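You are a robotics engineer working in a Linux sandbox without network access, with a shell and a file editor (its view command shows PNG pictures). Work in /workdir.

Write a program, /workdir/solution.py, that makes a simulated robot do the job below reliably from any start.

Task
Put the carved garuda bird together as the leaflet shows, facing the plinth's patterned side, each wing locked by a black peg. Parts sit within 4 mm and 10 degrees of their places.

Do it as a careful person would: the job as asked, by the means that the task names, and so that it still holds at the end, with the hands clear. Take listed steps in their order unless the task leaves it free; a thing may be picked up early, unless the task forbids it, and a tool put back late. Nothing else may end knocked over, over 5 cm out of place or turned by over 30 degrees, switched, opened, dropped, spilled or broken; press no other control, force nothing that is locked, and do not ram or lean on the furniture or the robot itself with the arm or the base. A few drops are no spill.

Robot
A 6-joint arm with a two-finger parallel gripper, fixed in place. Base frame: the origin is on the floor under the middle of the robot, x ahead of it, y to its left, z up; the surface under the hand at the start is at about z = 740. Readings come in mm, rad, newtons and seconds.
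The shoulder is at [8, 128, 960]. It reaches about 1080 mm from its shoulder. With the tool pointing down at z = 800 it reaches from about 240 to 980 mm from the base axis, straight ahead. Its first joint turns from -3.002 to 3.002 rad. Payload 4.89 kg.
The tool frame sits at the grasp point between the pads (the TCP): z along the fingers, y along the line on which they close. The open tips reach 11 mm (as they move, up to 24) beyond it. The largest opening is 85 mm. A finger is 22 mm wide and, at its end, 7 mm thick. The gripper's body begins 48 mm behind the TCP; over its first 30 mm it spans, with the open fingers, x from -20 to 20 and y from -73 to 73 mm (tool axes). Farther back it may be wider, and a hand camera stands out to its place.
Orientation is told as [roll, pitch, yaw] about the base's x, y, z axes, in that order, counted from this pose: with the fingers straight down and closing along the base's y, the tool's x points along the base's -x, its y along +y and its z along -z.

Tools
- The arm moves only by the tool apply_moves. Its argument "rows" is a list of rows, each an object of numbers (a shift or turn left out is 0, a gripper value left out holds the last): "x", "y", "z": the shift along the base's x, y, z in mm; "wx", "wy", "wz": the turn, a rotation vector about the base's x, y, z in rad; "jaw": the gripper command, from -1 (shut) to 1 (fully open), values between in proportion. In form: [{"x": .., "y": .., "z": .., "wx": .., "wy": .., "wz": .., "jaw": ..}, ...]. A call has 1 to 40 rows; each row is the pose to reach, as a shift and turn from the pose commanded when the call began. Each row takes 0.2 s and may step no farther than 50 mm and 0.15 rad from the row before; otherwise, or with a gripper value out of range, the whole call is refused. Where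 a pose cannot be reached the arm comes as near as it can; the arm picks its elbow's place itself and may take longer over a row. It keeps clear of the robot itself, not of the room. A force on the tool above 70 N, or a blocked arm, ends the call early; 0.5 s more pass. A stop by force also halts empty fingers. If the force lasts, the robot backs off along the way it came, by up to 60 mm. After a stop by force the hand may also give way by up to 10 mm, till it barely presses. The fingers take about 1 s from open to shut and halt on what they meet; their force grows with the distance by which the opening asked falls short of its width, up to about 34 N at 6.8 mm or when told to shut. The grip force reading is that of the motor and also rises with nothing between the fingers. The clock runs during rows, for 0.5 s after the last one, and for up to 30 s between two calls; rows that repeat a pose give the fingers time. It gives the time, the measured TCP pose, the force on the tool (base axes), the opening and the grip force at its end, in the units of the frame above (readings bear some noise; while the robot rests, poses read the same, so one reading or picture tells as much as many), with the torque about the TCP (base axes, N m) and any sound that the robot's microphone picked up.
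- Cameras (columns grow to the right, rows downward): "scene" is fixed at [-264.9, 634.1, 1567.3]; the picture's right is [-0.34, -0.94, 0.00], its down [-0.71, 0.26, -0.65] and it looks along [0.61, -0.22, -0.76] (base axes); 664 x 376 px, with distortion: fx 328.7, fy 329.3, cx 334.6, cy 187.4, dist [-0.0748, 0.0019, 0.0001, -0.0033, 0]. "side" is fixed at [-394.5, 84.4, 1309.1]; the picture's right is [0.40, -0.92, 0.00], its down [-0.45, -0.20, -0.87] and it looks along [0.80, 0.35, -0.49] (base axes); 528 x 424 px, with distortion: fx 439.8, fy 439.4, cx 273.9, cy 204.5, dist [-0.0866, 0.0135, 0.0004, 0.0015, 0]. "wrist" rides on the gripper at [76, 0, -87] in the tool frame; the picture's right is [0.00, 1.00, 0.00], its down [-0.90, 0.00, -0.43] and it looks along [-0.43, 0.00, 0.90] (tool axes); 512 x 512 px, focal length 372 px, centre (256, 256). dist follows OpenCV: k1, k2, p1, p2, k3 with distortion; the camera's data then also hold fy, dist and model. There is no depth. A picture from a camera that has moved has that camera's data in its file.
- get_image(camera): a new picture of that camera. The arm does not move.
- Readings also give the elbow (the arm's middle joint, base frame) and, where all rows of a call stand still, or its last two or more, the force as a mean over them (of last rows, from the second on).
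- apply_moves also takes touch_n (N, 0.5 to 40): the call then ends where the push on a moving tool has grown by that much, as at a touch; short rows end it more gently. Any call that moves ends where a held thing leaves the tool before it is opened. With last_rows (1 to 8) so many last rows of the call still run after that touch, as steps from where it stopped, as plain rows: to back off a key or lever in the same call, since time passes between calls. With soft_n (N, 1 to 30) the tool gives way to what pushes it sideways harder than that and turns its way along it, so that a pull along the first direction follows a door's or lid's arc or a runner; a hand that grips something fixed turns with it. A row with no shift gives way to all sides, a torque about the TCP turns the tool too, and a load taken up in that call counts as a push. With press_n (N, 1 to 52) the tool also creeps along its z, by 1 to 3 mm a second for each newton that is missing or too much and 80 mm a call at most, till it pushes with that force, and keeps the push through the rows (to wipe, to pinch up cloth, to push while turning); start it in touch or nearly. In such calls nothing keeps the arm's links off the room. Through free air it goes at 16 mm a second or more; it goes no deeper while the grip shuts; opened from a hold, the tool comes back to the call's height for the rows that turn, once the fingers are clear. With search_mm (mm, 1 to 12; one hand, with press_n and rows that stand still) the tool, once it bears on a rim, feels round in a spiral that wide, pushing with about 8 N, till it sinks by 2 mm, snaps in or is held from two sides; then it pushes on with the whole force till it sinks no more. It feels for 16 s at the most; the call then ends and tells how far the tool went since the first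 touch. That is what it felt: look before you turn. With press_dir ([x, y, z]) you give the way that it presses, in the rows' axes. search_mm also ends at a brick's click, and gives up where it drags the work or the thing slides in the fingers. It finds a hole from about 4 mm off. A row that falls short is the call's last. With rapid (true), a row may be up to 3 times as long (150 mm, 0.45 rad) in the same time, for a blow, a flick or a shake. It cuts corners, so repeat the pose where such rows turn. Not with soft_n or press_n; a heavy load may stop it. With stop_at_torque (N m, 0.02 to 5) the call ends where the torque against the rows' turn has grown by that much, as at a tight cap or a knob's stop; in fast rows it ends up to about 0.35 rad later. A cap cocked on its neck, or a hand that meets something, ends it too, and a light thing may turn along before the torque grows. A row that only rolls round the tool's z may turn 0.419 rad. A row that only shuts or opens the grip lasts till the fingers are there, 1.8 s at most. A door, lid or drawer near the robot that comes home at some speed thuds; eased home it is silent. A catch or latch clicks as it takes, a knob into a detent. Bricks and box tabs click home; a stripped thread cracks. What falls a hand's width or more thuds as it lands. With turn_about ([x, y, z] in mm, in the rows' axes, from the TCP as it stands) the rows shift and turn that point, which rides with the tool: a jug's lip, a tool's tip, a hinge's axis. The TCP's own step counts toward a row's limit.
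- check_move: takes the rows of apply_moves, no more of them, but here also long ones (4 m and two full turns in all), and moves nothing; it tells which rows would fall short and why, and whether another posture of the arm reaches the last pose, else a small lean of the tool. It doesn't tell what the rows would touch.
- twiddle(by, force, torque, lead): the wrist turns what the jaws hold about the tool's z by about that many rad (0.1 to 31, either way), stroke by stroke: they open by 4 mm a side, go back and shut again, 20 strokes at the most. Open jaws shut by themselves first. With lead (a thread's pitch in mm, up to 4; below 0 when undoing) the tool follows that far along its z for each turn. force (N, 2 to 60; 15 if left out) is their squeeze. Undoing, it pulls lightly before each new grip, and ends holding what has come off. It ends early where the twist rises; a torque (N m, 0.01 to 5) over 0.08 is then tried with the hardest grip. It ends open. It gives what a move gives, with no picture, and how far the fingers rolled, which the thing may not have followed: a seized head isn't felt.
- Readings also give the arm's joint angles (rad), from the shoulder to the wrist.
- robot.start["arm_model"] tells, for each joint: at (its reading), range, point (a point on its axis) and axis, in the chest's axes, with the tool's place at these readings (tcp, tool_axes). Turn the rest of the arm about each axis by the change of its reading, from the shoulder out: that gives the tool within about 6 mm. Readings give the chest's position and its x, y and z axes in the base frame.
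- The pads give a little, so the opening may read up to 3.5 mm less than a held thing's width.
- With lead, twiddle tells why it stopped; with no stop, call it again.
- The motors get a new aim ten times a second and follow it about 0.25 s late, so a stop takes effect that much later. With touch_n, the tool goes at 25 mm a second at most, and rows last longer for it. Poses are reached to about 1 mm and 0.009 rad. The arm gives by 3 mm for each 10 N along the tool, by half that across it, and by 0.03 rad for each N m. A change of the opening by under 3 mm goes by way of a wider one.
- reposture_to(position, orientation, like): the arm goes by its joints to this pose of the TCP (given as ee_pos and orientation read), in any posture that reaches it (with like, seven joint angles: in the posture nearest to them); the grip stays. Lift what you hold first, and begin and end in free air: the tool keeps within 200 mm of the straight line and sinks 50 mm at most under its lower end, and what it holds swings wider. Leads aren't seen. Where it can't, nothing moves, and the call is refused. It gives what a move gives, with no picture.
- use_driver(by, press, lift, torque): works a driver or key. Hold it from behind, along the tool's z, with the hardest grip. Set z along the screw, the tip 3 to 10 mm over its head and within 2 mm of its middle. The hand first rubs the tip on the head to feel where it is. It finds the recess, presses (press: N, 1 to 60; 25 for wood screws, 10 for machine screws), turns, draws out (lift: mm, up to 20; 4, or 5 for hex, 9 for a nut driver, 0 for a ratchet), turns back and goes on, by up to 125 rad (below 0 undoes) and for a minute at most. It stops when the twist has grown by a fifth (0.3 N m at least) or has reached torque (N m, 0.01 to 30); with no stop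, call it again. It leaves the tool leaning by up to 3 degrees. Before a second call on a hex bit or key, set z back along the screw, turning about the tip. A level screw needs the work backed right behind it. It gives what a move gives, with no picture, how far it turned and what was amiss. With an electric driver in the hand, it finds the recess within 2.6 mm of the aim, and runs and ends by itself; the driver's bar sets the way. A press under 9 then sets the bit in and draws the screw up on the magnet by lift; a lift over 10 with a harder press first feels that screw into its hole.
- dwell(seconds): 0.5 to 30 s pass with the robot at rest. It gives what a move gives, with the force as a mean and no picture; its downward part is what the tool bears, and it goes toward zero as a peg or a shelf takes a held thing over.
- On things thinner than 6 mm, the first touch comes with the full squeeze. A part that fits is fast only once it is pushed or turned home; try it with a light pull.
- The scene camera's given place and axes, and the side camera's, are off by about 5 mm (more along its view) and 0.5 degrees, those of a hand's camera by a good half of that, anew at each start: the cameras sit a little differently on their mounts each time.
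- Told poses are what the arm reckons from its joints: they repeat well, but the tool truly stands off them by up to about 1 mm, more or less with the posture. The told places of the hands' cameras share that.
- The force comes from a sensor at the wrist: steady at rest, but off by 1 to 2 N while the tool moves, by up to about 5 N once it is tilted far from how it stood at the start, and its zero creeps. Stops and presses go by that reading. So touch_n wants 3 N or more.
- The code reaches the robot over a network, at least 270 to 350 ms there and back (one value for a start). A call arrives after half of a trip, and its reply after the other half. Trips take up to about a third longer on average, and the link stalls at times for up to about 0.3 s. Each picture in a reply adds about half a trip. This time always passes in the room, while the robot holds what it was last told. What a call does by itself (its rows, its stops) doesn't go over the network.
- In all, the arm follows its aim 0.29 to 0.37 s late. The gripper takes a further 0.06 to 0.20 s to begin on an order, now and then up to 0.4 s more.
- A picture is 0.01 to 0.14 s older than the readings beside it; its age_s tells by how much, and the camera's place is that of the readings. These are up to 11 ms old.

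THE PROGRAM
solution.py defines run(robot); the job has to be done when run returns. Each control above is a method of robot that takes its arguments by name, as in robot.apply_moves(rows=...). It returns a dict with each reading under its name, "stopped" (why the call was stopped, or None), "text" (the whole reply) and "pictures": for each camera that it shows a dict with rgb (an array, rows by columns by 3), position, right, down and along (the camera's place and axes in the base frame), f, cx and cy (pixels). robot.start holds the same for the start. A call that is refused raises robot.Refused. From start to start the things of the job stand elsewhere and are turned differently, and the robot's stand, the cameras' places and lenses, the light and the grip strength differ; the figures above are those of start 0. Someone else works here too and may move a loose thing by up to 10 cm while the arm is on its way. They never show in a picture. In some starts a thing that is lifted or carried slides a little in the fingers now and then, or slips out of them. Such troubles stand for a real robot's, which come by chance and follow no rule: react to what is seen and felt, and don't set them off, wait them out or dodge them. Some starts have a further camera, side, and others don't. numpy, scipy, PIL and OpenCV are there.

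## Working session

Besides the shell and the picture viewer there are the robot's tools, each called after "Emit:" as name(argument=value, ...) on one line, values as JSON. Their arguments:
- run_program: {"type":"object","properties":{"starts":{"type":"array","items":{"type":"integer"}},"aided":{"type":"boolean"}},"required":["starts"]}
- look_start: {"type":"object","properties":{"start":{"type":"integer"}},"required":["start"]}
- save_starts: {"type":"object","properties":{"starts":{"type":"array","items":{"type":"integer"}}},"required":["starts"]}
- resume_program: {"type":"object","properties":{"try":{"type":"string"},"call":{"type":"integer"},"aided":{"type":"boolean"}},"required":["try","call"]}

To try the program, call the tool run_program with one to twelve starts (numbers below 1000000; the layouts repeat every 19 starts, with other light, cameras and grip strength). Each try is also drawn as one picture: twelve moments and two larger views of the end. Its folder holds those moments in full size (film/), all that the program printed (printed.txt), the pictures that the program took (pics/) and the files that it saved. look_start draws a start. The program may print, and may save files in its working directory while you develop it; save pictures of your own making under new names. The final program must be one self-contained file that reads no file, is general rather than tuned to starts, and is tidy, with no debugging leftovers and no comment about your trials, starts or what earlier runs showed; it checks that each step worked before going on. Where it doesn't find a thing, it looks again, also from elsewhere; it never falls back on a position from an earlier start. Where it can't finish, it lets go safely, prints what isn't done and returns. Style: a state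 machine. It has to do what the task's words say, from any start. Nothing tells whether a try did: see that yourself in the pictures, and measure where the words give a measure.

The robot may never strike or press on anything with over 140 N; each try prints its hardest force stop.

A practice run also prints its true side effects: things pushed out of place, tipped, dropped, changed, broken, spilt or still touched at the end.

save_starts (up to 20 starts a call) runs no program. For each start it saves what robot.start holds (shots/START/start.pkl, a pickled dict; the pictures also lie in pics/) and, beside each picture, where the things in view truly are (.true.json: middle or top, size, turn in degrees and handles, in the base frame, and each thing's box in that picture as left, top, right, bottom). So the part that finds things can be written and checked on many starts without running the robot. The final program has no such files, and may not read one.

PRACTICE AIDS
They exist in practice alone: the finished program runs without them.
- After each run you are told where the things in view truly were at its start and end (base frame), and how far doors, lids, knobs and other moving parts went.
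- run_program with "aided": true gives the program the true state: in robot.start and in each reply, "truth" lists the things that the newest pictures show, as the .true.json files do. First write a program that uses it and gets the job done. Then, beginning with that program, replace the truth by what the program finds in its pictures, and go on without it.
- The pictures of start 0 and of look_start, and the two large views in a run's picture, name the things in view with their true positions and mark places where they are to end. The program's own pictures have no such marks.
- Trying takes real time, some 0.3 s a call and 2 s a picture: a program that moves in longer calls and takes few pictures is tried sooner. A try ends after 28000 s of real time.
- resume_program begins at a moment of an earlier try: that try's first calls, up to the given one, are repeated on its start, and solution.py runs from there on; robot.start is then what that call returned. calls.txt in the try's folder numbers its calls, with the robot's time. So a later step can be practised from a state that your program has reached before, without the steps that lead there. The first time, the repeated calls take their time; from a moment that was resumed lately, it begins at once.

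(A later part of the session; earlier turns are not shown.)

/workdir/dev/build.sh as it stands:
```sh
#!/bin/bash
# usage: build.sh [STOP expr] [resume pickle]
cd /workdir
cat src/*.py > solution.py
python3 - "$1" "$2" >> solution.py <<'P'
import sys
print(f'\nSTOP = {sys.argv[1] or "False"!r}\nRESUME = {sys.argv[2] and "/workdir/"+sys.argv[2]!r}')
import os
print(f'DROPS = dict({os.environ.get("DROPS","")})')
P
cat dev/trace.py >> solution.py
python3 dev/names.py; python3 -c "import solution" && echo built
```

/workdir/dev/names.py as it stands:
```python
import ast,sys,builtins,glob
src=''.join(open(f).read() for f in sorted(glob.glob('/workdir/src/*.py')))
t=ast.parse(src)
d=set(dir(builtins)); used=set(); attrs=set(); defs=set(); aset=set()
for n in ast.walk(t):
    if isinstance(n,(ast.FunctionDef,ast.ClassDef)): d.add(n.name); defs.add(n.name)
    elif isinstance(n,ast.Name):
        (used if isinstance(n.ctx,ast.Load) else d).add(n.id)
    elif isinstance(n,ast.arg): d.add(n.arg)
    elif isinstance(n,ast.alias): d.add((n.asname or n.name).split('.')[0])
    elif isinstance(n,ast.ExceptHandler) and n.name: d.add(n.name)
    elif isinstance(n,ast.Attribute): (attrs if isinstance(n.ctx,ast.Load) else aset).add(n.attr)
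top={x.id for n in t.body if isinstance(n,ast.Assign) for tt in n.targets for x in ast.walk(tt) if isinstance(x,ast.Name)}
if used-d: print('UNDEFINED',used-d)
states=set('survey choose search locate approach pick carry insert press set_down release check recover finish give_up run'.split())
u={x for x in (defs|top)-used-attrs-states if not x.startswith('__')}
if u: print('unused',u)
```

Emit:
resume_program(try="028_start14", call=248, aided=true)

```text
start 14: the program ran to its end; ended at 594 s after 51 calls; force stops 0; side effects: none; picture: runs/030_start14/film.png
truly, at the start (base frame, mm): bird plinth middle [577.0, 54.0, 754.0], turned -54.0 degrees; carved bird body middle [404.0, 8.0, 768.0], turned -11.0 degrees; bird leg middle [331.0, 94.0, 780.0], turned 172.0 degrees; carved wing middle [828.0, -120.0, 793.0], turned 118.0 degrees; black locking peg middle [247.0, 363.0, 746.0], turned 135.0 degrees; bird leg middle [453.0, 421.0, 780.0], turned 84.0 degrees; carved wing middle [791.0, -252.0, 793.0], turned -62.0 degrees; black locking peg middle [560.0, 370.0, 746.0], turned -133.0 degrees; fan-shaped tail middle [716.0, -122.0, 807.0], turned -62.0 degrees; bird neck middle [246.0, 183.0, 768.0], turned 65.0 degrees; beaked bird head middle [541.0, -113.0, 756.0], turned -150.0 degrees; red crest middle [462.0, 130.0, 773.0], turned -47.0 degrees; leg holder middle [442.0, 214.0, 751.0], turned -47.0 degrees
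truly, at the end (base frame, mm): bird plinth middle [577.0, 54.0, 754.0], turned -54.0 degrees; carved bird body middle [583.0, 59.0, 846.0], turned -54.0 degrees; bird leg middle [569.0, 66.0, 791.0], turned -54.0 degrees; carved wing middle [629.0, 1.0, 884.0], turned -54.0 degrees; black locking peg middle [247.0, 363.0, 746.0], turned 135.0 degrees; bird leg middle [586.0, 42.0, 791.0], turned -54.0 degrees; carved wing middle [791.0, -252.0, 793.0], turned -62.0 degrees; black locking peg middle [560.0, 370.0, 746.0], turned -133.0 degrees; fan-shaped tail middle [716.0, -122.0, 807.0], turned -60.0 degrees; bird neck middle [246.0, 183.0, 768.0], turned 65.0 degrees; beaked bird head middle [541.0, -113.0, 756.0], turned -150.0 degrees; red crest middle [462.0, 130.0, 773.0], turned -47.0 degrees; bird leaflet middle [796.0, 211.0, 873.0], turned -56.0 degrees; leg holder middle [442.0, 214.0, 751.0], turned -47.0 degrees; wing holder middle [803.0, -178.0, 753.0], turned -62.0 degrees
END CHOOSE undone ['right wing', 'left peg', 'right peg', 'tail', 'neck', 'head', 'crest'] clock 593.2 cpu 11 real 61 MB 288
```

```bash
cd /workdir && W=170 dev/lg 030_start14 0 999 "^==|SEATED|^[A-Z_]+:|sight|held|Error|locate" | head -90
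```

```text
== APPROACH wing #248 clock 0 cpu 0 real 0
== PICK wing #251 clock 501.6 cpu 4 real 7
== CARRY wing #255 clock 507.5 cpu 5 real 11
== SET_DOWN wing #258 clock 516.5 cpu 5 real 18
 held 0.95 0.3s wing [ 610.2 -264.2 818.3] yaw -1.4 tilt 49.4 | err [-0.8 -2.2 -0.7] tyaw -3 ttilt 49
== RELEASE wing #261 clock 523.1 cpu 6 real 22
== LOCATE wing #263 clock 527.5 cpu 6 real 24
 like 0.85 [locate] wing [ 609.1 -258.5 796.2] yaw -0.8 tilt 50.3 | err [-1.9 -0.5 0.2] tyaw -1 ttilt 50
 like 0.85 [locate] wing [ 609.1 -258.5 796.2] yaw -0.8 tilt 50.3 | err [-1.9 -0.5 0.2] tyaw -1 ttilt 50
== APPROACH wing #273 clock 541.4 cpu 6 real 31
== PICK wing #276 clock 551.9 cpu 7 real 34
== CARRY wing #280 clock 557.8 cpu 7 real 38
== INSERT wing #283 clock 565.2 cpu 7 real 41
 held 0.90 0.3s wing [654.7 -34.2 887.2] yaw -54.4 tilt 0.4 | err [-1.3 -0.2 -0.8] tyaw -54 ttilt 1
 sight 0.5s out 25.8 gap 47.8 tipoff [47.81 0.89 0.24] ang 0.7 inhand [-0. 0. 0.] [-0. -0. 0.]
 held 0.85 0.1s wing [643.4 -18.5 887.7] yaw -53.9 tilt 0.1 | err [-1.6 -0.5 -0.3] tyaw -54 ttilt 1
 sight 0.4s out 5.9 gap 27.9 tipoff [27.9 0.53 0.56] ang 0.4 inhand [-0. 0. 0.] [-0. -0. 0.]
 held 0.54 0.1s wing [632.4 -5.2 888. ] yaw -54.4 tilt 0.3 | err [-1.6 -0.2 -1. ] tyaw -54 ttilt 1
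 sight 0.8s out -10.9 gap 11.1 tipoff [11.13 -0.46 0.34] ang 0.3 inhand [-0. 0. 0.] [-0. -0.2 -0. ]
== PRESS wing #288 clock 571.6 cpu 9 real 48
 held 0.61 0.1s wing [624.7 5.8 888.3] yaw -54.4 tilt 0.3 | err [-1.3 -0.2 -0.7] tyaw -54 ttilt 1
 sight 1.0s out -21.7 gap 0.3 tipoff [ 0.32 -0.15 0.71] ang 0.3 inhand [-0.17 0. 0.1 ] [-0. -0.2 -0. ]
== RELEASE wing #290 clock 575.7 cpu 10 real 53
== CHECK wing #292 clock 581.6 cpu 10 real 55
 SEATED left wing like 0.84 gap 1.10 beside 0.77 ang 3.6 wing [628.5 2.3 884. ] yaw -54.4 tilt 3.6 | err [-0.5 1.3 0. ] tyaw -54 ttilt 3
== CHOOSE wing #299 clock 593.2 cpu 11 real 61
```

```bash
cd /workdir && rm -rf runs/02[3459]_* runs/030_*; DROPS="leg=.08,wing=.2,peg=.1,tail=.25,neck=.15,head=.1,crest=.25" dev/build.sh "job.setbacks>11"
```

```text
unused {'shove'}
built
```

Emit:
run_program(starts=[38,39,40,41,42,43,44,45,46,47,48,49], aided=true)

```text
start 38: the program ran to its end; ended at 1079 s after 541 calls; force stops 0; side effects: none; picture: runs/031_start38/film.png
truly, at the start (base frame, mm): bird plinth middle [429.0, 527.0, 754.0], turned 5.0 degrees; carved bird body middle [327.0, 385.0, 768.0], turned -81.0 degrees; bird leg middle [234.0, 418.0, 780.0], turned -96.0 degrees; carved wing middle [720.0, 492.0, 793.0], turned 171.0 degrees; black locking peg middle [-22.0, 587.0, 745.0], turned 113.0 degrees; bird leg middle [159.0, 390.0, 780.0], turned -64.0 degrees; carved wing middle [802.0, 383.0, 793.0], turned -9.0 degrees; black locking peg middle [72.0, 391.0, 746.0], turned -102.0 degrees; fan-shaped tail middle [654.0, 402.0, 807.0], turned -9.0 degrees; bird neck middle [512.0, 304.0, 768.0], turned -33.0 degrees; beaked bird head middle [523.0, 379.0, 756.0], turned -151.0 degrees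; red crest middle [198.0, 520.0, 773.0], turned -33.0 degrees; wing holder middle [751.0, 437.0, 753.0], turned -9.0 degrees
truly, at the end (base frame, mm): bird plinth middle [429.0, 527.0, 754.0], turned 5.0 degrees; carved bird body middle [429.0, 534.0, 846.0], turned 6.0 degrees; bird leg middle [445.0, 528.0, 791.0], turned 5.0 degrees; carved wing middle [502.0, 546.0, 885.0], turned 6.0 degrees; black locking peg middle [411.0, 536.0, 865.0], turned 165.0 degrees; bird leg middle [415.0, 526.0, 791.0], turned 5.0 degrees; carved wing middle [356.0, 530.0, 885.0], turned -174.0 degrees; black locking peg middle [447.0, 540.0, 865.0], turned -96.0 degrees; fan-shaped tail middle [427.0, 560.0, 915.0], turned 6.0 degrees; bird neck middle [431.0, 515.0, 889.0], turned 6.0 degrees; beaked bird head middle [432.0, 505.0, 922.0], turned 6.0 degrees; red crest middle [431.0, 515.0, 949.0], turned 95.0 degrees; bird leaflet middle [498.0, 742.0, 873.0], turned -7.0 degrees; leg holder middle [158.0, 596.0, 751.0], turned -33.0 degrees
END DONE undone [] clock 1079.1 cpu 130 real 922 MB 266

start 39: the program ran to its end; ended at 926 s after 496 calls; force stops 0; side effects: none; picture: runs/031_start39/film.png
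truly, at the start (base frame, mm): bird plinth middle [512.0, 446.0, 754.0], turned -9.0 degrees; carved bird body middle [328.0, 321.0, 768.0], turned 6.0 degrees; bird leg middle [228.0, 375.0, 780.0], turned 68.0 degrees; carved wing middle [755.0, 419.0, 793.0], turned -169.0 degrees; black locking peg middle [64.0, 456.0, 746.0], turned -82.0 degrees; bird leg middle [206.0, 637.0, 780.0], turned -106.0 degrees; carved wing middle [870.0, 344.0, 793.0], turned 11.0 degrees; black locking peg middle [163.0, 352.0, 746.0], turned -61.0 degrees; fan-shaped tail middle [724.0, 312.0, 807.0], turned 11.0 degrees; bird neck middle [116.0, 612.0, 768.0], turned 126.0 degrees; beaked bird head middle [452.0, 279.0, 756.0], turned 85.0 degrees; red crest middle [334.0, 447.0, 773.0], turned -6.0 degrees
truly, at the end (base frame, mm): bird plinth middle [512.0, 446.0, 754.0], turned -9.0 degrees; carved bird body middle [513.0, 454.0, 846.0], turned -10.0 degrees; bird leg middle [527.0, 444.0, 791.0], turned -9.0 degrees; carved wing middle [586.0, 444.0, 885.0], turned -11.0 degrees; black locking peg middle [496.0, 460.0, 865.0], turned -45.0 degrees; bird leg middle [497.0, 449.0, 791.0], turned -9.0 degrees; carved wing middle [442.0, 470.0, 885.0], turned 170.0 degrees; black locking peg middle [532.0, 454.0, 865.0], turned -104.0 degrees; fan-shaped tail middle [518.0, 479.0, 915.0], turned -9.0 degrees; bird neck middle [510.0, 434.0, 889.0], turned 171.0 degrees; beaked bird head middle [509.0, 424.0, 922.0], turned -9.0 degrees; red crest middle [511.0, 434.0, 949.0], turned 81.0 degrees; bird leaflet middle [544.0, 704.0, 873.0], turned -11.0 degrees; leg holder middle [264.0, 498.0, 751.0], turned -6.0 degrees; wing holder middle [803.0, 377.0, 753.0], turned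 11.0 degrees
END DONE undone [] clock 926.2 cpu 128 real 863 MB 267

start 40: the program ran to its end; ended at 1264 s after 636 calls; force stops 0; side effects: garuda crest on the floor; picture: runs/031_start40/film.png
truly, at the start (base frame, mm): bird plinth middle [462.0, 543.0, 754.0], turned 6.0 degrees; carved bird body middle [343.0, 406.0, 768.0], turned 115.0 degrees; bird leg middle [207.0, 667.0, 780.0], turned -90.0 degrees; carved wing middle [730.0, 505.0, 793.0], turned 174.0 degrees; black locking peg middle [7.0, 461.0, 746.0], turned -173.0 degrees; bird leg middle [68.0, 711.0, 780.0], turned -129.0 degrees; carved wing middle [819.0, 401.0, 793.0], turned -6.0 degrees; black locking peg middle [281.0, 632.0, 746.0], turned -121.0 degrees; fan-shaped tail middle [670.0, 411.0, 807.0], turned -6.0 degrees; bird neck middle [147.0, 363.0, 768.0], turned 162.0 degrees; beaked bird head middle [568.0, 343.0, 756.0], turned 68.0 degrees; red crest middle [252.0, 505.0, 773.0], turned -6.0 degrees; wing holder middle [764.0, 452.0, 753.0], turned -6.0 degrees
truly, at the end (base frame, mm): bird plinth middle [462.0, 543.0, 754.0], turned 6.0 degrees; carved bird body middle [461.0, 550.0, 846.0], turned 6.0 degrees; bird leg middle [447.0, 541.0, 791.0], turned 6.0 degrees; carved wing middle [533.0, 562.0, 885.0], turned 6.0 degrees; black locking peg middle [479.0, 556.0, 865.0], turned 103.0 degrees; bird leg middle [477.0, 544.0, 791.0], turned 6.0 degrees; carved wing middle [388.0, 545.0, 885.0], turned -173.0 degrees; black locking peg middle [442.0, 552.0, 865.0], turned 82.0 degrees; fan-shaped tail middle [458.0, 576.0, 915.0], turned 6.0 degrees; bird neck middle [463.0, 530.0, 889.0], turned -83.0 degrees; beaked bird head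 middle [464.0, 520.0, 922.0], turned 7.0 degrees; red crest middle [168.0, 213.0, 4.0], turned -103.0 degrees; wing holder middle [764.0, 452.0, 753.0], turned -6.0 degrees
ValueError: need at least one array to concatenate
END SEARCH undone ['crest'] clock 1263.5 cpu 153 real 1041 MB 326

start 41: the program ran to its end; ended at 1127 s after 611 calls; force stops 0; side effects: none; picture: runs/031_start41/film.png
truly, at the start (base frame, mm): bird plinth middle [582.0, 461.0, 754.0], turned -3.0 degrees; carved bird body middle [394.0, 315.0, 768.0], turned 1.0 degrees; bird leg middle [232.0, 678.0, 780.0], turned 23.0 degrees; carved wing middle [800.0, 367.0, 793.0], turned -160.0 degrees; black locking peg middle [156.0, 411.0, 746.0], turned -19.0 degrees; bird leg middle [352.0, 613.0, 780.0], turned 88.0 degrees; carved wing middle [925.0, 311.0, 793.0], turned 20.0 degrees; black locking peg middle [223.0, 316.0, 746.0], turned -3.0 degrees; fan-shaped tail middle [786.0, 255.0, 807.0], turned 20.0 degrees; bird neck middle [458.0, 370.0, 768.0], turned -39.0 degrees; beaked bird head middle [618.0, 260.0, 756.0], turned 11.0 degrees; red crest middle [392.0, 432.0, 773.0], turned -9.0 degrees; leg holder middle [325.0, 486.0, 751.0], turned -9.0 degrees; bird leaflet middle [631.0, 648.0, 873.0], turned -22.0 degrees
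truly, at the end (base frame, mm): bird plinth middle [582.0, 461.0, 754.0], turned -3.0 degrees; carved bird body middle [583.0, 468.0, 846.0], turned -4.0 degrees; bird leg middle [568.0, 462.0, 791.0], turned -3.0 degrees; carved wing middle [657.0, 467.0, 885.0], turned -4.0 degrees; black locking peg middle [602.0, 471.0, 865.0], turned 143.0 degrees; bird leg middle [597.0, 460.0, 791.0], turned -3.0 degrees; carved wing middle [511.0, 477.0, 885.0], turned 177.0 degrees; black locking peg middle [565.0, 473.0, 865.0], turned 84.0 degrees; fan-shaped tail middle [585.0, 497.0, 915.0], turned -4.0 degrees; bird neck middle [582.0, 447.0, 889.0], turned -3.0 degrees; beaked bird head middle [582.0, 437.0, 922.0], turned -4.0 degrees; red crest middle [588.0, 473.0, 947.0], turned 166.0 degrees; wing holder middle [857.0, 339.0, 753.0], turned 26.0 degrees; bird leaflet middle [631.0, 648.0, 873.0], turned -22.0 degrees; leg holder middle [325.0, 486.0, 751.0], turned -9.0 degrees
ValueError: need at least one array to concatenate
END SEARCH undone ['crest'] clock 1126.7 cpu 149 real 983 MB 244

start 42: the program ran to its end; ended at 1086 s after 537 calls; force stops 0; side effects: none; picture: runs/031_start42/film.png
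truly, at the start (base frame, mm): bird plinth middle [370.0, 517.0, 754.0], turned -9.0 degrees; carved bird body middle [287.0, 373.0, 768.0], turned 66.0 degrees; bird leg middle [-17.0, 601.0, 780.0], turned 170.0 degrees; carved wing middle [637.0, 501.0, 793.0], turned -179.0 degrees; black locking peg middle [-85.0, 650.0, 746.0], turned -109.0 degrees; bird leg middle [32.0, 372.0, 780.0], turned -16.0 degrees; carved wing middle [738.0, 408.0, 793.0], turned 1.0 degrees; black locking peg middle [-18.0, 439.0, 746.0], turned -76.0 degrees; fan-shaped tail middle [589.0, 400.0, 807.0], turned 1.0 degrees; bird neck middle [178.0, 359.0, 768.0], turned -53.0 degrees; beaked bird head middle [396.0, 324.0, 756.0], turned 63.0 degrees; red crest middle [185.0, 453.0, 773.0], turned -27.0 degrees; leg holder middle [137.0, 525.0, 751.0], turned -27.0 degrees; bird leaflet middle [365.0, 714.0, 873.0], turned -23.0 degrees
truly, at the end (base frame, mm): bird plinth middle [370.0, 517.0, 754.0], turned -9.0 degrees; carved bird body middle [371.0, 524.0, 846.0], turned -8.0 degrees; bird leg middle [385.0, 515.0, 791.0], turned -9.0 degrees; carved wing middle [300.0, 539.0, 885.0], turned 172.0 degrees; black locking peg middle [390.0, 526.0, 865.0], turned -132.0 degrees; bird leg middle [355.0, 520.0, 791.0], turned -9.0 degrees; carved wing middle [444.0, 517.0, 885.0], turned -8.0 degrees; black locking peg middle [354.0, 530.0, 865.0], turned 91.0 degrees; fan-shaped tail middle [375.0, 550.0, 915.0], turned -8.0 degrees; bird neck middle [369.0, 504.0, 889.0], turned -100.0 degrees; beaked bird head middle [368.0, 495.0, 922.0], turned -9.0 degrees; red crest middle [369.0, 504.0, 949.0], turned 81.0 degrees; bird leaflet middle [365.0, 714.0, 873.0], turned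 -23.0 degrees; leg holder middle [137.0, 525.0, 751.0], turned -27.0 degrees; wing holder middle [678.0, 452.0, 753.0], turned 1.0 degrees
END DONE undone [] clock 1086.3 cpu 138 real 938 MB 267

start 43: the program ran to its end; ended at 1239 s after 644 calls; force stops 0; side effects: none; picture: runs/031_start43/film.png
truly, at the start (base frame, mm): bird plinth middle [405.0, 482.0, 754.0], turned -9.0 degrees; carved bird body middle [315.0, 354.0, 768.0], turned -119.0 degrees; bird leg middle [47.0, 404.0, 780.0], turned -88.0 degrees; carved wing middle [658.0, 470.0, 793.0], turned -165.0 degrees; black locking peg middle [99.0, 716.0, 746.0], turned 36.0 degrees; bird leg middle [85.0, 346.0, 780.0], turned 135.0 degrees; carved wing middle [778.0, 405.0, 793.0], turned 15.0 degrees; black locking peg middle [247.0, 595.0, 746.0], turned -85.0 degrees; fan-shaped tail middle [636.0, 360.0, 807.0], turned 15.0 degrees; bird neck middle [431.0, 316.0, 768.0], turned -127.0 degrees; beaked bird head middle [546.0, 288.0, 756.0], turned -130.0 degrees; red crest middle [224.0, 424.0, 773.0], turned -23.0 degrees; leg holder middle [172.0, 493.0, 751.0], turned -23.0 degrees; bird leaflet middle [451.0, 739.0, 873.0], turned -5.0 degrees
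truly, at the end (base frame, mm): bird plinth middle [405.0, 482.0, 754.0], turned -9.0 degrees; carved bird body middle [407.0, 489.0, 846.0], turned -10.0 degrees; bird leg middle [391.0, 484.0, 791.0], turned -8.0 degrees; carved wing middle [479.0, 480.0, 885.0], turned -10.0 degrees; black locking peg middle [425.0, 489.0, 865.0], turned -4.0 degrees; bird leg middle [421.0, 479.0, 791.0], turned -9.0 degrees; carved wing middle [335.0, 506.0, 885.0], turned 169.0 degrees; black locking peg middle [389.0, 496.0, 865.0], turned 96.0 degrees; fan-shaped tail middle [411.0, 515.0, 915.0], turned -10.0 degrees; bird neck middle [403.0, 469.0, 889.0], turned -101.0 degrees; beaked bird head middle [402.0, 460.0, 922.0], turned -10.0 degrees; red crest middle [404.0, 470.0, 949.0], turned 80.0 degrees; leg holder middle [172.0, 493.0, 751.0], turned -23.0 degrees; bird leaflet middle [451.0, 739.0, 873.0], turned -5.0 degrees; wing holder middle [709.0, 432.0, 753.0], turned 15.0 degrees
END DONE undone [] clock 1239.0 cpu 151 real 1043 MB 299

start 44: the program ran to its end; ended at 1021 s after 514 calls; force stops 0; side effects: none; picture: runs/031_start44/film.png
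truly, at the start (base frame, mm): bird plinth middle [511.0, 517.0, 754.0], turned -9.0 degrees; carved bird body middle [384.0, 359.0, 768.0], turned 83.0 degrees; bird leg middle [99.0, 687.0, 780.0], turned -158.0 degrees; carved wing middle [780.0, 508.0, 793.0], turned 155.0 degrees; black locking peg middle [182.0, 778.0, 746.0], turned -115.0 degrees; bird leg middle [130.0, 447.0, 780.0], turned -145.0 degrees; carved wing middle [830.0, 380.0, 793.0], turned -25.0 degrees; black locking peg middle [240.0, 526.0, 767.0], turned 3.0 degrees; fan-shaped tail middle [692.0, 438.0, 807.0], turned -25.0 degrees; bird neck middle [362.0, 460.0, 768.0], turned 16.0 degrees; beaked bird head middle [595.0, 339.0, 756.0], turned 143.0 degrees; red crest middle [340.0, 531.0, 773.0], turned 3.0 degrees; leg holder middle [263.0, 569.0, 751.0], turned 3.0 degrees; bird leaflet middle [543.0, 789.0, 873.0], turned -7.0 degrees
truly, at the end (base frame, mm): bird plinth middle [511.0, 517.0, 754.0], turned -9.0 degrees; carved bird body middle [513.0, 525.0, 846.0], turned -9.0 degrees; bird leg middle [497.0, 520.0, 791.0], turned -9.0 degrees; carved wing middle [586.0, 517.0, 885.0], turned -9.0 degrees; black locking peg middle [495.0, 531.0, 865.0], turned 63.0 degrees; bird leg middle [527.0, 515.0, 791.0], turned -10.0 degrees; carved wing middle [441.0, 540.0, 885.0], turned 171.0 degrees; black locking peg middle [532.0, 526.0, 865.0], turned -20.0 degrees; fan-shaped tail middle [517.0, 550.0, 915.0], turned 171.0 degrees; bird neck middle [510.0, 505.0, 889.0], turned 82.0 degrees; beaked bird head middle [508.0, 496.0, 922.0], turned -10.0 degrees; red crest middle [510.0, 506.0, 949.0], turned 80.0 degrees; leg holder middle [263.0, 569.0, 751.0], turned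 3.0 degrees; bird leaflet middle [543.0, 789.0, 873.0], turned -7.0 degrees; wing holder middle [795.0, 446.0, 753.0], turned -25.0 degrees
END DONE undone [] clock 1020.8 cpu 154 real 937 MB 268

start 45: the program ran to its end; ended at 879 s after 452 calls; force stops 0; side effects: none; picture: runs/031_start45/film.png
truly, at the start (base frame, mm): bird plinth middle [370.0, 517.0, 754.0], turned -9.0 degrees; carved bird body middle [249.0, 398.0, 768.0], turned 58.0 degrees; bird leg middle [-52.0, 445.0, 780.0], turned 22.0 degrees; carved wing middle [583.0, 496.0, 793.0], turned -171.0 degrees; black locking peg middle [-45.0, 722.0, 746.0], turned -106.0 degrees; bird leg middle [9.0, 683.0, 780.0], turned -134.0 degrees; carved wing middle [696.0, 419.0, 793.0], turned 9.0 degrees; black locking peg middle [-44.0, 523.0, 746.0], turned 76.0 degrees; fan-shaped tail middle [549.0, 390.0, 807.0], turned 9.0 degrees; bird neck middle [160.0, 358.0, 768.0], turned -92.0 degrees; beaked bird head middle [465.0, 323.0, 756.0], turned 12.0 degrees; red crest middle [199.0, 515.0, 773.0], turned 2.0 degrees; leg holder middle [122.0, 554.0, 751.0], turned 2.0 degrees; bird leaflet middle [410.0, 769.0, 873.0], turned -6.0 degrees; wing holder middle [630.0, 454.0, 753.0], turned 9.0 degrees
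truly, at the end (base frame, mm): bird plinth middle [370.0, 517.0, 754.0], turned -9.0 degrees; carved bird body middle [371.0, 524.0, 846.0], turned -9.0 degrees; bird leg middle [385.0, 515.0, 791.0], turned -10.0 degrees; carved wing middle [444.0, 517.0, 885.0], turned -9.0 degrees; black locking peg middle [390.0, 525.0, 865.0], turned -176.0 degrees; bird leg middle [355.0, 520.0, 791.0], turned -9.0 degrees; carved wing middle [300.0, 540.0, 885.0], turned 171.0 degrees; black locking peg middle [354.0, 531.0, 865.0], turned 52.0 degrees; fan-shaped tail middle [376.0, 550.0, 915.0], turned -9.0 degrees; bird neck middle [368.0, 505.0, 889.0], turned -11.0 degrees; beaked bird head middle [367.0, 496.0, 922.0], turned -9.0 degrees; red crest middle [368.0, 506.0, 949.0], turned 81.0 degrees; bird leaflet middle [410.0, 769.0, 873.0], turned -6.0 degrees; leg holder middle [122.0, 554.0, 751.0], turned 2.0 degrees; wing holder middle [630.0, 454.0, 753.0], turned 9.0 degrees
END DONE undone [] clock 878.4 cpu 121 real 816 MB 262

start 46: the program ran to its end; ended at 1125 s after 585 calls; force stops 0; side effects: none; picture: runs/031_start46/film.png
truly, at the start (base frame, mm): bird plinth middle [432.0, 392.0, 754.0], turned 8.0 degrees; carved bird body middle [312.0, 229.0, 768.0], turned 164.0 degrees; bird leg middle [404.0, 194.0, 780.0], turned 109.0 degrees; carved wing middle [715.0, 355.0, 793.0], turned 179.0 degrees; black locking peg middle [310.0, 488.0, 746.0], turned -130.0 degrees; bird leg middle [7.0, 337.0, 780.0], turned -46.0 degrees; carved wing middle [812.0, 258.0, 793.0], turned -1.0 degrees; black locking peg middle [152.0, 377.0, 767.0], turned -9.0 degrees; fan-shaped tail middle [662.0, 256.0, 807.0], turned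 -1.0 degrees; bird neck middle [240.0, 305.0, 768.0], turned 142.0 degrees; beaked bird head middle [578.0, 205.0, 756.0], turned -79.0 degrees; red crest middle [251.0, 361.0, 773.0], turned -9.0 degrees; wing holder middle [753.0, 304.0, 753.0], turned -1.0 degrees
truly, at the end (base frame, mm): bird plinth middle [432.0, 392.0, 754.0], turned 8.0 degrees; carved bird body middle [431.0, 399.0, 846.0], turned 7.0 degrees; bird leg middle [417.0, 390.0, 791.0], turned 8.0 degrees; carved wing middle [503.0, 412.0, 885.0], turned 7.0 degrees; black locking peg middle [449.0, 405.0, 865.0], turned -55.0 degrees; bird leg middle [447.0, 393.0, 791.0], turned 8.0 degrees; carved wing middle [358.0, 393.0, 885.0], turned -172.0 degrees; black locking peg middle [412.0, 401.0, 865.0], turned -69.0 degrees; fan-shaped tail middle [428.0, 424.0, 915.0], turned 7.0 degrees; bird neck middle [434.0, 379.0, 889.0], turned -81.0 degrees; beaked bird head middle [436.0, 370.0, 922.0], turned 8.0 degrees; red crest middle [434.0, 380.0, 949.0], turned 98.0 degrees; bird leaflet middle [486.0, 621.0, 873.0], turned -15.0 degrees; leg holder middle [184.0, 415.0, 751.0], turned -9.0 degrees; wing holder middle [753.0, 304.0, 753.0], turned -1.0 degrees
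END DONE undone [] clock 1124.8 cpu 131 real 928 MB 339

start 47: the program ran to its end; ended at 838 s after 457 calls; force stops 0; side effects: none; picture: runs/031_start47/film.png
truly, at the start (base frame, mm): bird plinth middle [547.0, 411.0, 754.0], turned -9.0 degrees; carved bird body middle [402.0, 282.0, 768.0], turned -60.0 degrees; bird leg middle [124.0, 325.0, 780.0], turned -82.0 degrees; carved wing middle [820.0, 404.0, 793.0], turned 163.0 degrees; black locking peg middle [113.0, 492.0, 746.0], turned 34.0 degrees; bird leg middle [177.0, 290.0, 780.0], turned -30.0 degrees; carved wing middle [887.0, 285.0, 793.0], turned -17.0 degrees; black locking peg middle [166.0, 367.0, 746.0], turned 61.0 degrees; fan-shaped tail middle [742.0, 323.0, 807.0], turned -17.0 degrees; bird neck middle [588.0, 203.0, 768.0], turned 32.0 degrees; beaked bird head middle [635.0, 276.0, 756.0], turned 82.0 degrees; red crest middle [361.0, 445.0, 773.0], turned 9.0 degrees; leg holder middle [280.0, 475.0, 751.0], turned 9.0 degrees
truly, at the end (base frame, mm): bird plinth middle [547.0, 411.0, 754.0], turned -9.0 degrees; carved bird body middle [548.0, 418.0, 846.0], turned -8.0 degrees; bird leg middle [532.0, 414.0, 791.0], turned -9.0 degrees; carved wing middle [621.0, 412.0, 885.0], turned -8.0 degrees; black locking peg middle [530.0, 425.0, 865.0], turned 62.0 degrees; bird leg middle [562.0, 409.0, 791.0], turned -9.0 degrees; carved wing middle [476.0, 433.0, 885.0], turned 172.0 degrees; black locking peg middle [567.0, 419.0, 865.0], turned -177.0 degrees; fan-shaped tail middle [552.0, 444.0, 915.0], turned -7.0 degrees; bird neck middle [546.0, 399.0, 889.0], turned 81.0 degrees; beaked bird head middle [545.0, 389.0, 922.0],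 turned -9.0 degrees; red crest middle [546.0, 399.0, 949.0], turned 81.0 degrees; bird leaflet middle [569.0, 662.0, 873.0], turned -16.0 degrees; leg holder middle [280.0, 475.0, 751.0], turned 9.0 degrees; wing holder middle [843.0, 345.0, 753.0], turned -17.0 degrees
END DONE undone [] clock 838.1 cpu 102 real 751 MB 262

start 48: the program ran to its end; ended at 899 s after 480 calls; force stops 0; side effects: none; picture: runs/031_start48/film.png
truly, at the start (base frame, mm): bird plinth middle [623.0, -45.0, 754.0], turned -50.0 degrees; carved bird body middle [414.0, -43.0, 768.0], turned -115.0 degrees; bird leg middle [554.0, 279.0, 780.0], turned 76.0 degrees; carved wing middle [847.0, -225.0, 793.0], turned 134.0 degrees; black locking peg middle [379.0, 202.0, 768.0], turned 49.0 degrees; bird leg middle [329.0, 332.0, 780.0], turned -37.0 degrees; carved wing middle [848.0, -362.0, 793.0], turned -46.0 degrees; black locking peg middle [344.0, 78.0, 746.0], turned 29.0 degrees; fan-shaped tail middle [740.0, -259.0, 807.0], turned -46.0 degrees; bird neck middle [303.0, 208.0, 768.0], turned 48.0 degrees; beaked bird head middle [485.0, -146.0, 756.0], turned 5.0 degrees; red crest middle [521.0, 77.0, 773.0], turned -46.0 degrees; leg holder middle [499.0, 161.0, 751.0], turned -46.0 degrees; bird leaflet middle [850.0, 114.0, 873.0], turned -54.0 degrees
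truly, at the end (base frame, mm): bird plinth middle [623.0, -45.0, 754.0], turned -50.0 degrees; carved bird body middle [628.0, -40.0, 846.0], turned -50.0 degrees; bird leg middle [632.0, -56.0, 791.0], turned -50.0 degrees; carved wing middle [678.0, -94.0, 885.0], turned -50.0 degrees; black locking peg middle [620.0, -23.0, 865.0], turned -34.0 degrees; bird leg middle [613.0, -33.0, 791.0], turned -50.0 degrees; carved wing middle [585.0, 19.0, 885.0], turned 129.0 degrees; black locking peg middle [630.0, -43.0, 879.0], turned 62.0 degrees; fan-shaped tail middle [648.0, -23.0, 915.0], turned -49.0 degrees; bird neck middle [613.0, -53.0, 889.0], turned 130.0 degrees; beaked bird head middle [606.0, -59.0, 922.0], turned -50.0 degrees; red crest middle [613.0, -53.0, 949.0], turned 41.0 degrees; bird leaflet middle [850.0, 114.0, 873.0], turned -54.0 degrees; leg holder middle [499.0, 161.0, 751.0], turned -46.0 degrees; wing holder middle [839.0, -288.0, 753.0], turned -46.0 degrees
END DONE undone [] clock 898.7 cpu 130 real 856 MB 260

start 49: the program ran to its end; ended at 827 s after 430 calls; force stops 0; side effects: garuda peg0 on the floor; picture: runs/031_start49/film.png
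truly, at the start (base frame, mm): bird plinth middle [492.0, 356.0, 754.0], turned 132.0 degrees; carved bird body middle [351.0, 292.0, 768.0], turned 80.0 degrees; bird leg middle [227.0, 652.0, 780.0], turned 162.0 degrees; carved wing middle [806.0, 471.0, 793.0], turned 170.0 degrees; black locking peg middle [277.0, 402.0, 746.0], turned -90.0 degrees; bird leg middle [250.0, 340.0, 780.0], turned -135.0 degrees; carved wing middle [887.0, 360.0, 793.0], turned -10.0 degrees; black locking peg middle [191.0, 407.0, 746.0], turned -100.0 degrees; fan-shaped tail middle [739.0, 381.0, 807.0], turned -10.0 degrees; bird neck middle [420.0, 481.0, 768.0], turned -87.0 degrees; beaked bird head middle [646.0, 311.0, 756.0], turned 122.0 degrees; red crest middle [294.0, 487.0, 773.0], turned 2.0 degrees
truly, at the end (base frame, mm): bird plinth middle [492.0, 356.0, 754.0], turned 132.0 degrees; carved bird body middle [487.0, 351.0, 846.0], turned 132.0 degrees; bird leg middle [482.0, 368.0, 791.0], turned 132.0 degrees; carved wing middle [435.0, 403.0, 885.0], turned 132.0 degrees; black locking peg middle [243.0, 39.0, 5.0], turned -6.0 degrees; bird leg middle [503.0, 345.0, 791.0], turned 132.0 degrees; carved wing middle [533.0, 295.0, 885.0], turned -48.0 degrees; black locking peg middle [496.0, 335.0, 865.0], turned -152.0 degrees; fan-shaped tail middle [738.0, 376.0, 807.0], turned -8.0 degrees; bird neck middle [420.0, 481.0, 768.0], turned -87.0 degrees; beaked bird head middle [646.0, 311.0, 756.0], turned 122.0 degrees; red crest middle [294.0, 487.0, 773.0], turned 2.0 degrees; leg holder middle [217.0, 527.0, 751.0], turned 2.0 degrees
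ValueError: need at least one array to concatenate
END SEARCH undone ['left peg', 'tail', 'neck', 'head', 'crest'] clock 826.5 cpu 104 real 743 MB 269
```

```bash
cd /workdir; dev/sm 031 | cut -c1-900; grep DROP runs/031*/log.txt | cut -c10-100; grep -B16 "^ValueError" runs/031_start40/log.txt | cut -c1-150
```

```text
## 031_start38: END DONE undone [] clock 1079.1 cpu 130 real 922 MB 266
 #178 wing press 1; #214 wing press 1; #367 LOCATE: the head is not where it was; #368 SEARCH head; #396 CARRY: the head slipped out of the fingers; #404 SEARCH head; #413 SEARCH head; #432 SET_DOWN head; #457 SET_DOWN head; #515 crest sights 5;
## 031_start39: END DONE undone [] clock 926.2 cpu 128 real 863 MB 267
 #69 CARRY: the leg slipped out of the fingers; #77 SEARCH leg; #86 SEARCH leg; #110 leg press 3; #216 wing press 1; #251 wing press 1; #314 SET_DOWN peg;
## 031_start40: END SEARCH undone ['crest'] clock 1263.5 cpu 153 real 1041 MB 326
 #170 CARRY: the wing slipped out of the fingers; #171 SEARCH wing; #200 SET_DOWN wing; #230 wing press 1; #266 wing press 1; #296 SET_DOWN peg; #455 CARRY: the head slipped out of the fingers; #463 SEARCH head; #472 SEARCH head; #491 SET_DOWN head; #516 head sights 5; #554 CARRY: the crest slipped out of the fingers; #562 SEARCH crest; #571 SEARCH crest; #580 SEARCH crest; #636 ValueError: need at least one array to concatenate;
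## 031_start41: END SEARCH undone ['crest'] clock 1126.7 cpu 149 real 983 MB 244
 #175 wing press 1; #210 wing press 1; #240 SET_DOWN peg; #266 CARRY: the peg slipped out of the fingers; #267 SEARCH peg; #297 SET_DOWN peg; #503 SEARCH crest; #512 SEARCH crest; #550 LOCATE: the crest is not where it was; #551 SEARCH crest; #560 SEARCH crest; #611 ValueError: need at least one array to concatenate;
## 031_start42: END DONE undone [] clock 1086.3 cpu 138 real 938 MB 267
 #174 wing press 1; #204 CARRY: the wing slipped out of the fingers; #205 SEARCH wing; #234 SET_DOWN wing; #259 SET_DOWN wing; #289 wing press 1; #353 SET_DOWN peg; #478 head sights 5;
## 031_start43: END DONE undone [] clock 1239.0 cpu 151 real 1043 MB 299
 #170 CARRY: the wing slipped out of the fingers; #171 CHECK: there is no room to look from; #179 SEARCH wing; #188 SEARCH wing; #212 wing press 1; #248 wing press 1; #268 LOCATE: the peg is not where it was; #269 SEARCH peg; #331 SET_DOWN peg; #456 CARRY: the head slipped out of the fingers; #464 SEARCH head; #473 SEARCH head; #492 SET_DOWN head; #522 head press 1; #552 CARRY: the crest slipped out of the fingers; #560 SEARCH crest; #569 SEARCH crest; #588 SET_DOWN crest; #613 crest sights 7;
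## 031_start44: END DONE undone [] clock 1020.8 cpu 154 real 937 MB 268
 #135 CARRY: the body slipped out of the fingers; #143 SEARCH body; #152 SEARCH body; #171 SET_DOWN body; #234 wing press 1; #269 wing press 1; #299 SET_DOWN peg;
## 031_start45: END DONE undone [] clock 878.4 cpu 121 real 816 MB 262
 #173 wing press 1; #209 wing press 1; #272 SET_DOWN peg;
## 031_start46: END DONE undone [] clock 1124.8 cpu 131 real 928 MB 339
 #135 CARRY: the body slipped out of the fingers; #143 SEARCH body; #152 SEARCH body; #204 CARRY: the wing slipped out of the fingers; #212 SEARCH wing; #221 SEARCH wing; #240 SET_DOWN wing; #270 wing press 1; #305 wing press 1; #435 CARRY: the neck slipped out of the fingers; #443 SEARCH neck; #453 SEARCH neck; #472 SET_DOWN neck;
## 031_start47: END DONE undone [] clock 838.1 cpu 102 real 751 MB 262
 #170 CARRY: the wing slipped out of the fingers; #178 SEARCH wing; #187 SEARCH wing; #211 wing press 1; #246 wing press 1; #342 CARRY: the tail slipped out of the fingers; #350 SEARCH tail;
## 031_start48: END DONE undone [] clock 898.7 cpu 130 real 856 MB 260
 #175 wing press 1; #210 wing press 1; #240 SET_DOWN peg; #298 peg sights 17;
## 031_start49: END SEARCH undone ['left peg', 'tail', 'neck', 'head', 'crest'] clock 826.5 cpu 104 real 743 MB 269
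 #103 CARRY: the leg slipped out of the fingers; #111 SEARCH leg; #120 SEARCH leg; #139 SET_DOWN leg; #235 wing press 1; #265 CARRY: the wing slipped out of the fingers; #266 SEARCH wing; #295 SET_DOWN wing; #320 SET_DOWN wing; #350 wing press 1; #413 CARRY: the peg slipped out of the fingers; #421 SEARCH peg; #430 ValueError: need at least one array to concatenate;
start38/log.txt:    #396 FORCED DROP head at [432.5, 513.7, 967.4]
start39/log.txt:    #69 FORCED DROP left leg at [499.8, 442.2, 861.9]
start40/log.txt:    #170 FORCED DROP left wing at [691.1, 520.3, 819.1]
start40/log.txt:    #455 FORCED DROP head at [535.8, 391.7, 826.0]
start40/log.txt:    #554 FORCED DROP crest at [395.1, 519.5, 979.5]
start41/log.txt:    #266 FORCED DROP right peg at [224.1, 431.8, 830.5]
start42/log.txt:    #204 FORCED DROP right wing at [596.7, 506.3, 969.3]
start43/log.txt:    #170 FORCED DROP left wing at [541.8, 473.5, 838.9]
start43/log.txt:    #552 FORCED DROP crest at [354.2, 455.2, 993.0]
start46/log.txt:    #204 FORCED DROP left wing at [627.5, 387.3, 819.5]
start46/log.txt:    #435 FORCED DROP neck at [298.9, 320.8, 925.1]
start47/log.txt:    #170 FORCED DROP left wing at [692.4, 404.7, 838.9]
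start47/log.txt:    #342 FORCED DROP tail at [545.8, 445.5, 970.4]
start49/log.txt:    #103 FORCED DROP right leg at [498.6, 341.5, 884.7]
start49/log.txt:    #265 FORCED DROP left wing at [745.3, 459.9, 839.9]
start49/log.txt:    #413 FORCED DROP left peg at [451.2, 380.9, 952.0]
  File "solution.py", line 1016, in search
    return (best_of(kind, roughly_at(spots[:4]), backdrops, hints)
            ~~~~~~~^^^^^^^^^^^^^^^^^^^^^^^^^^^^^^^^^^^^^^^^^^^^^^^
  File "solution.py", line 1001, in best_of
    thing = best_look_alike(thing, near)
  File "solution.py", line 982, in best_look_alike
    fits = [settle(thing.at(thing.pose @ motion), backdrops) for motion in motions]
            ~~~~~~^^^^^^^^^^^^^^^^^^^^^^^^^^^^^^^^^^^^^^^^^^
  File "solution.py", line 971, in settle
    thing = fit(Guess(thing), backdrops)
  File "solution.py", line 840, in fit
    rates = np.vstack([outline.rates(pivot) for outline in outlines]) @ guess.axes
            ~~~~~~~~~^^^^^^^^^^^^^^^^^^^^^^^^^^^^^^^^^^^^^^^^^^^^^^^^
    return _nx.concatenate(arrs, 0, dtype=dtype, casting=casting)
           ~~~~~~~~~~~~~~~^^^^^^^^^^^^^^^^^^^^^^^^^^^^^^^^^^^^^^^
ValueError: need at least one array to concatenate
```

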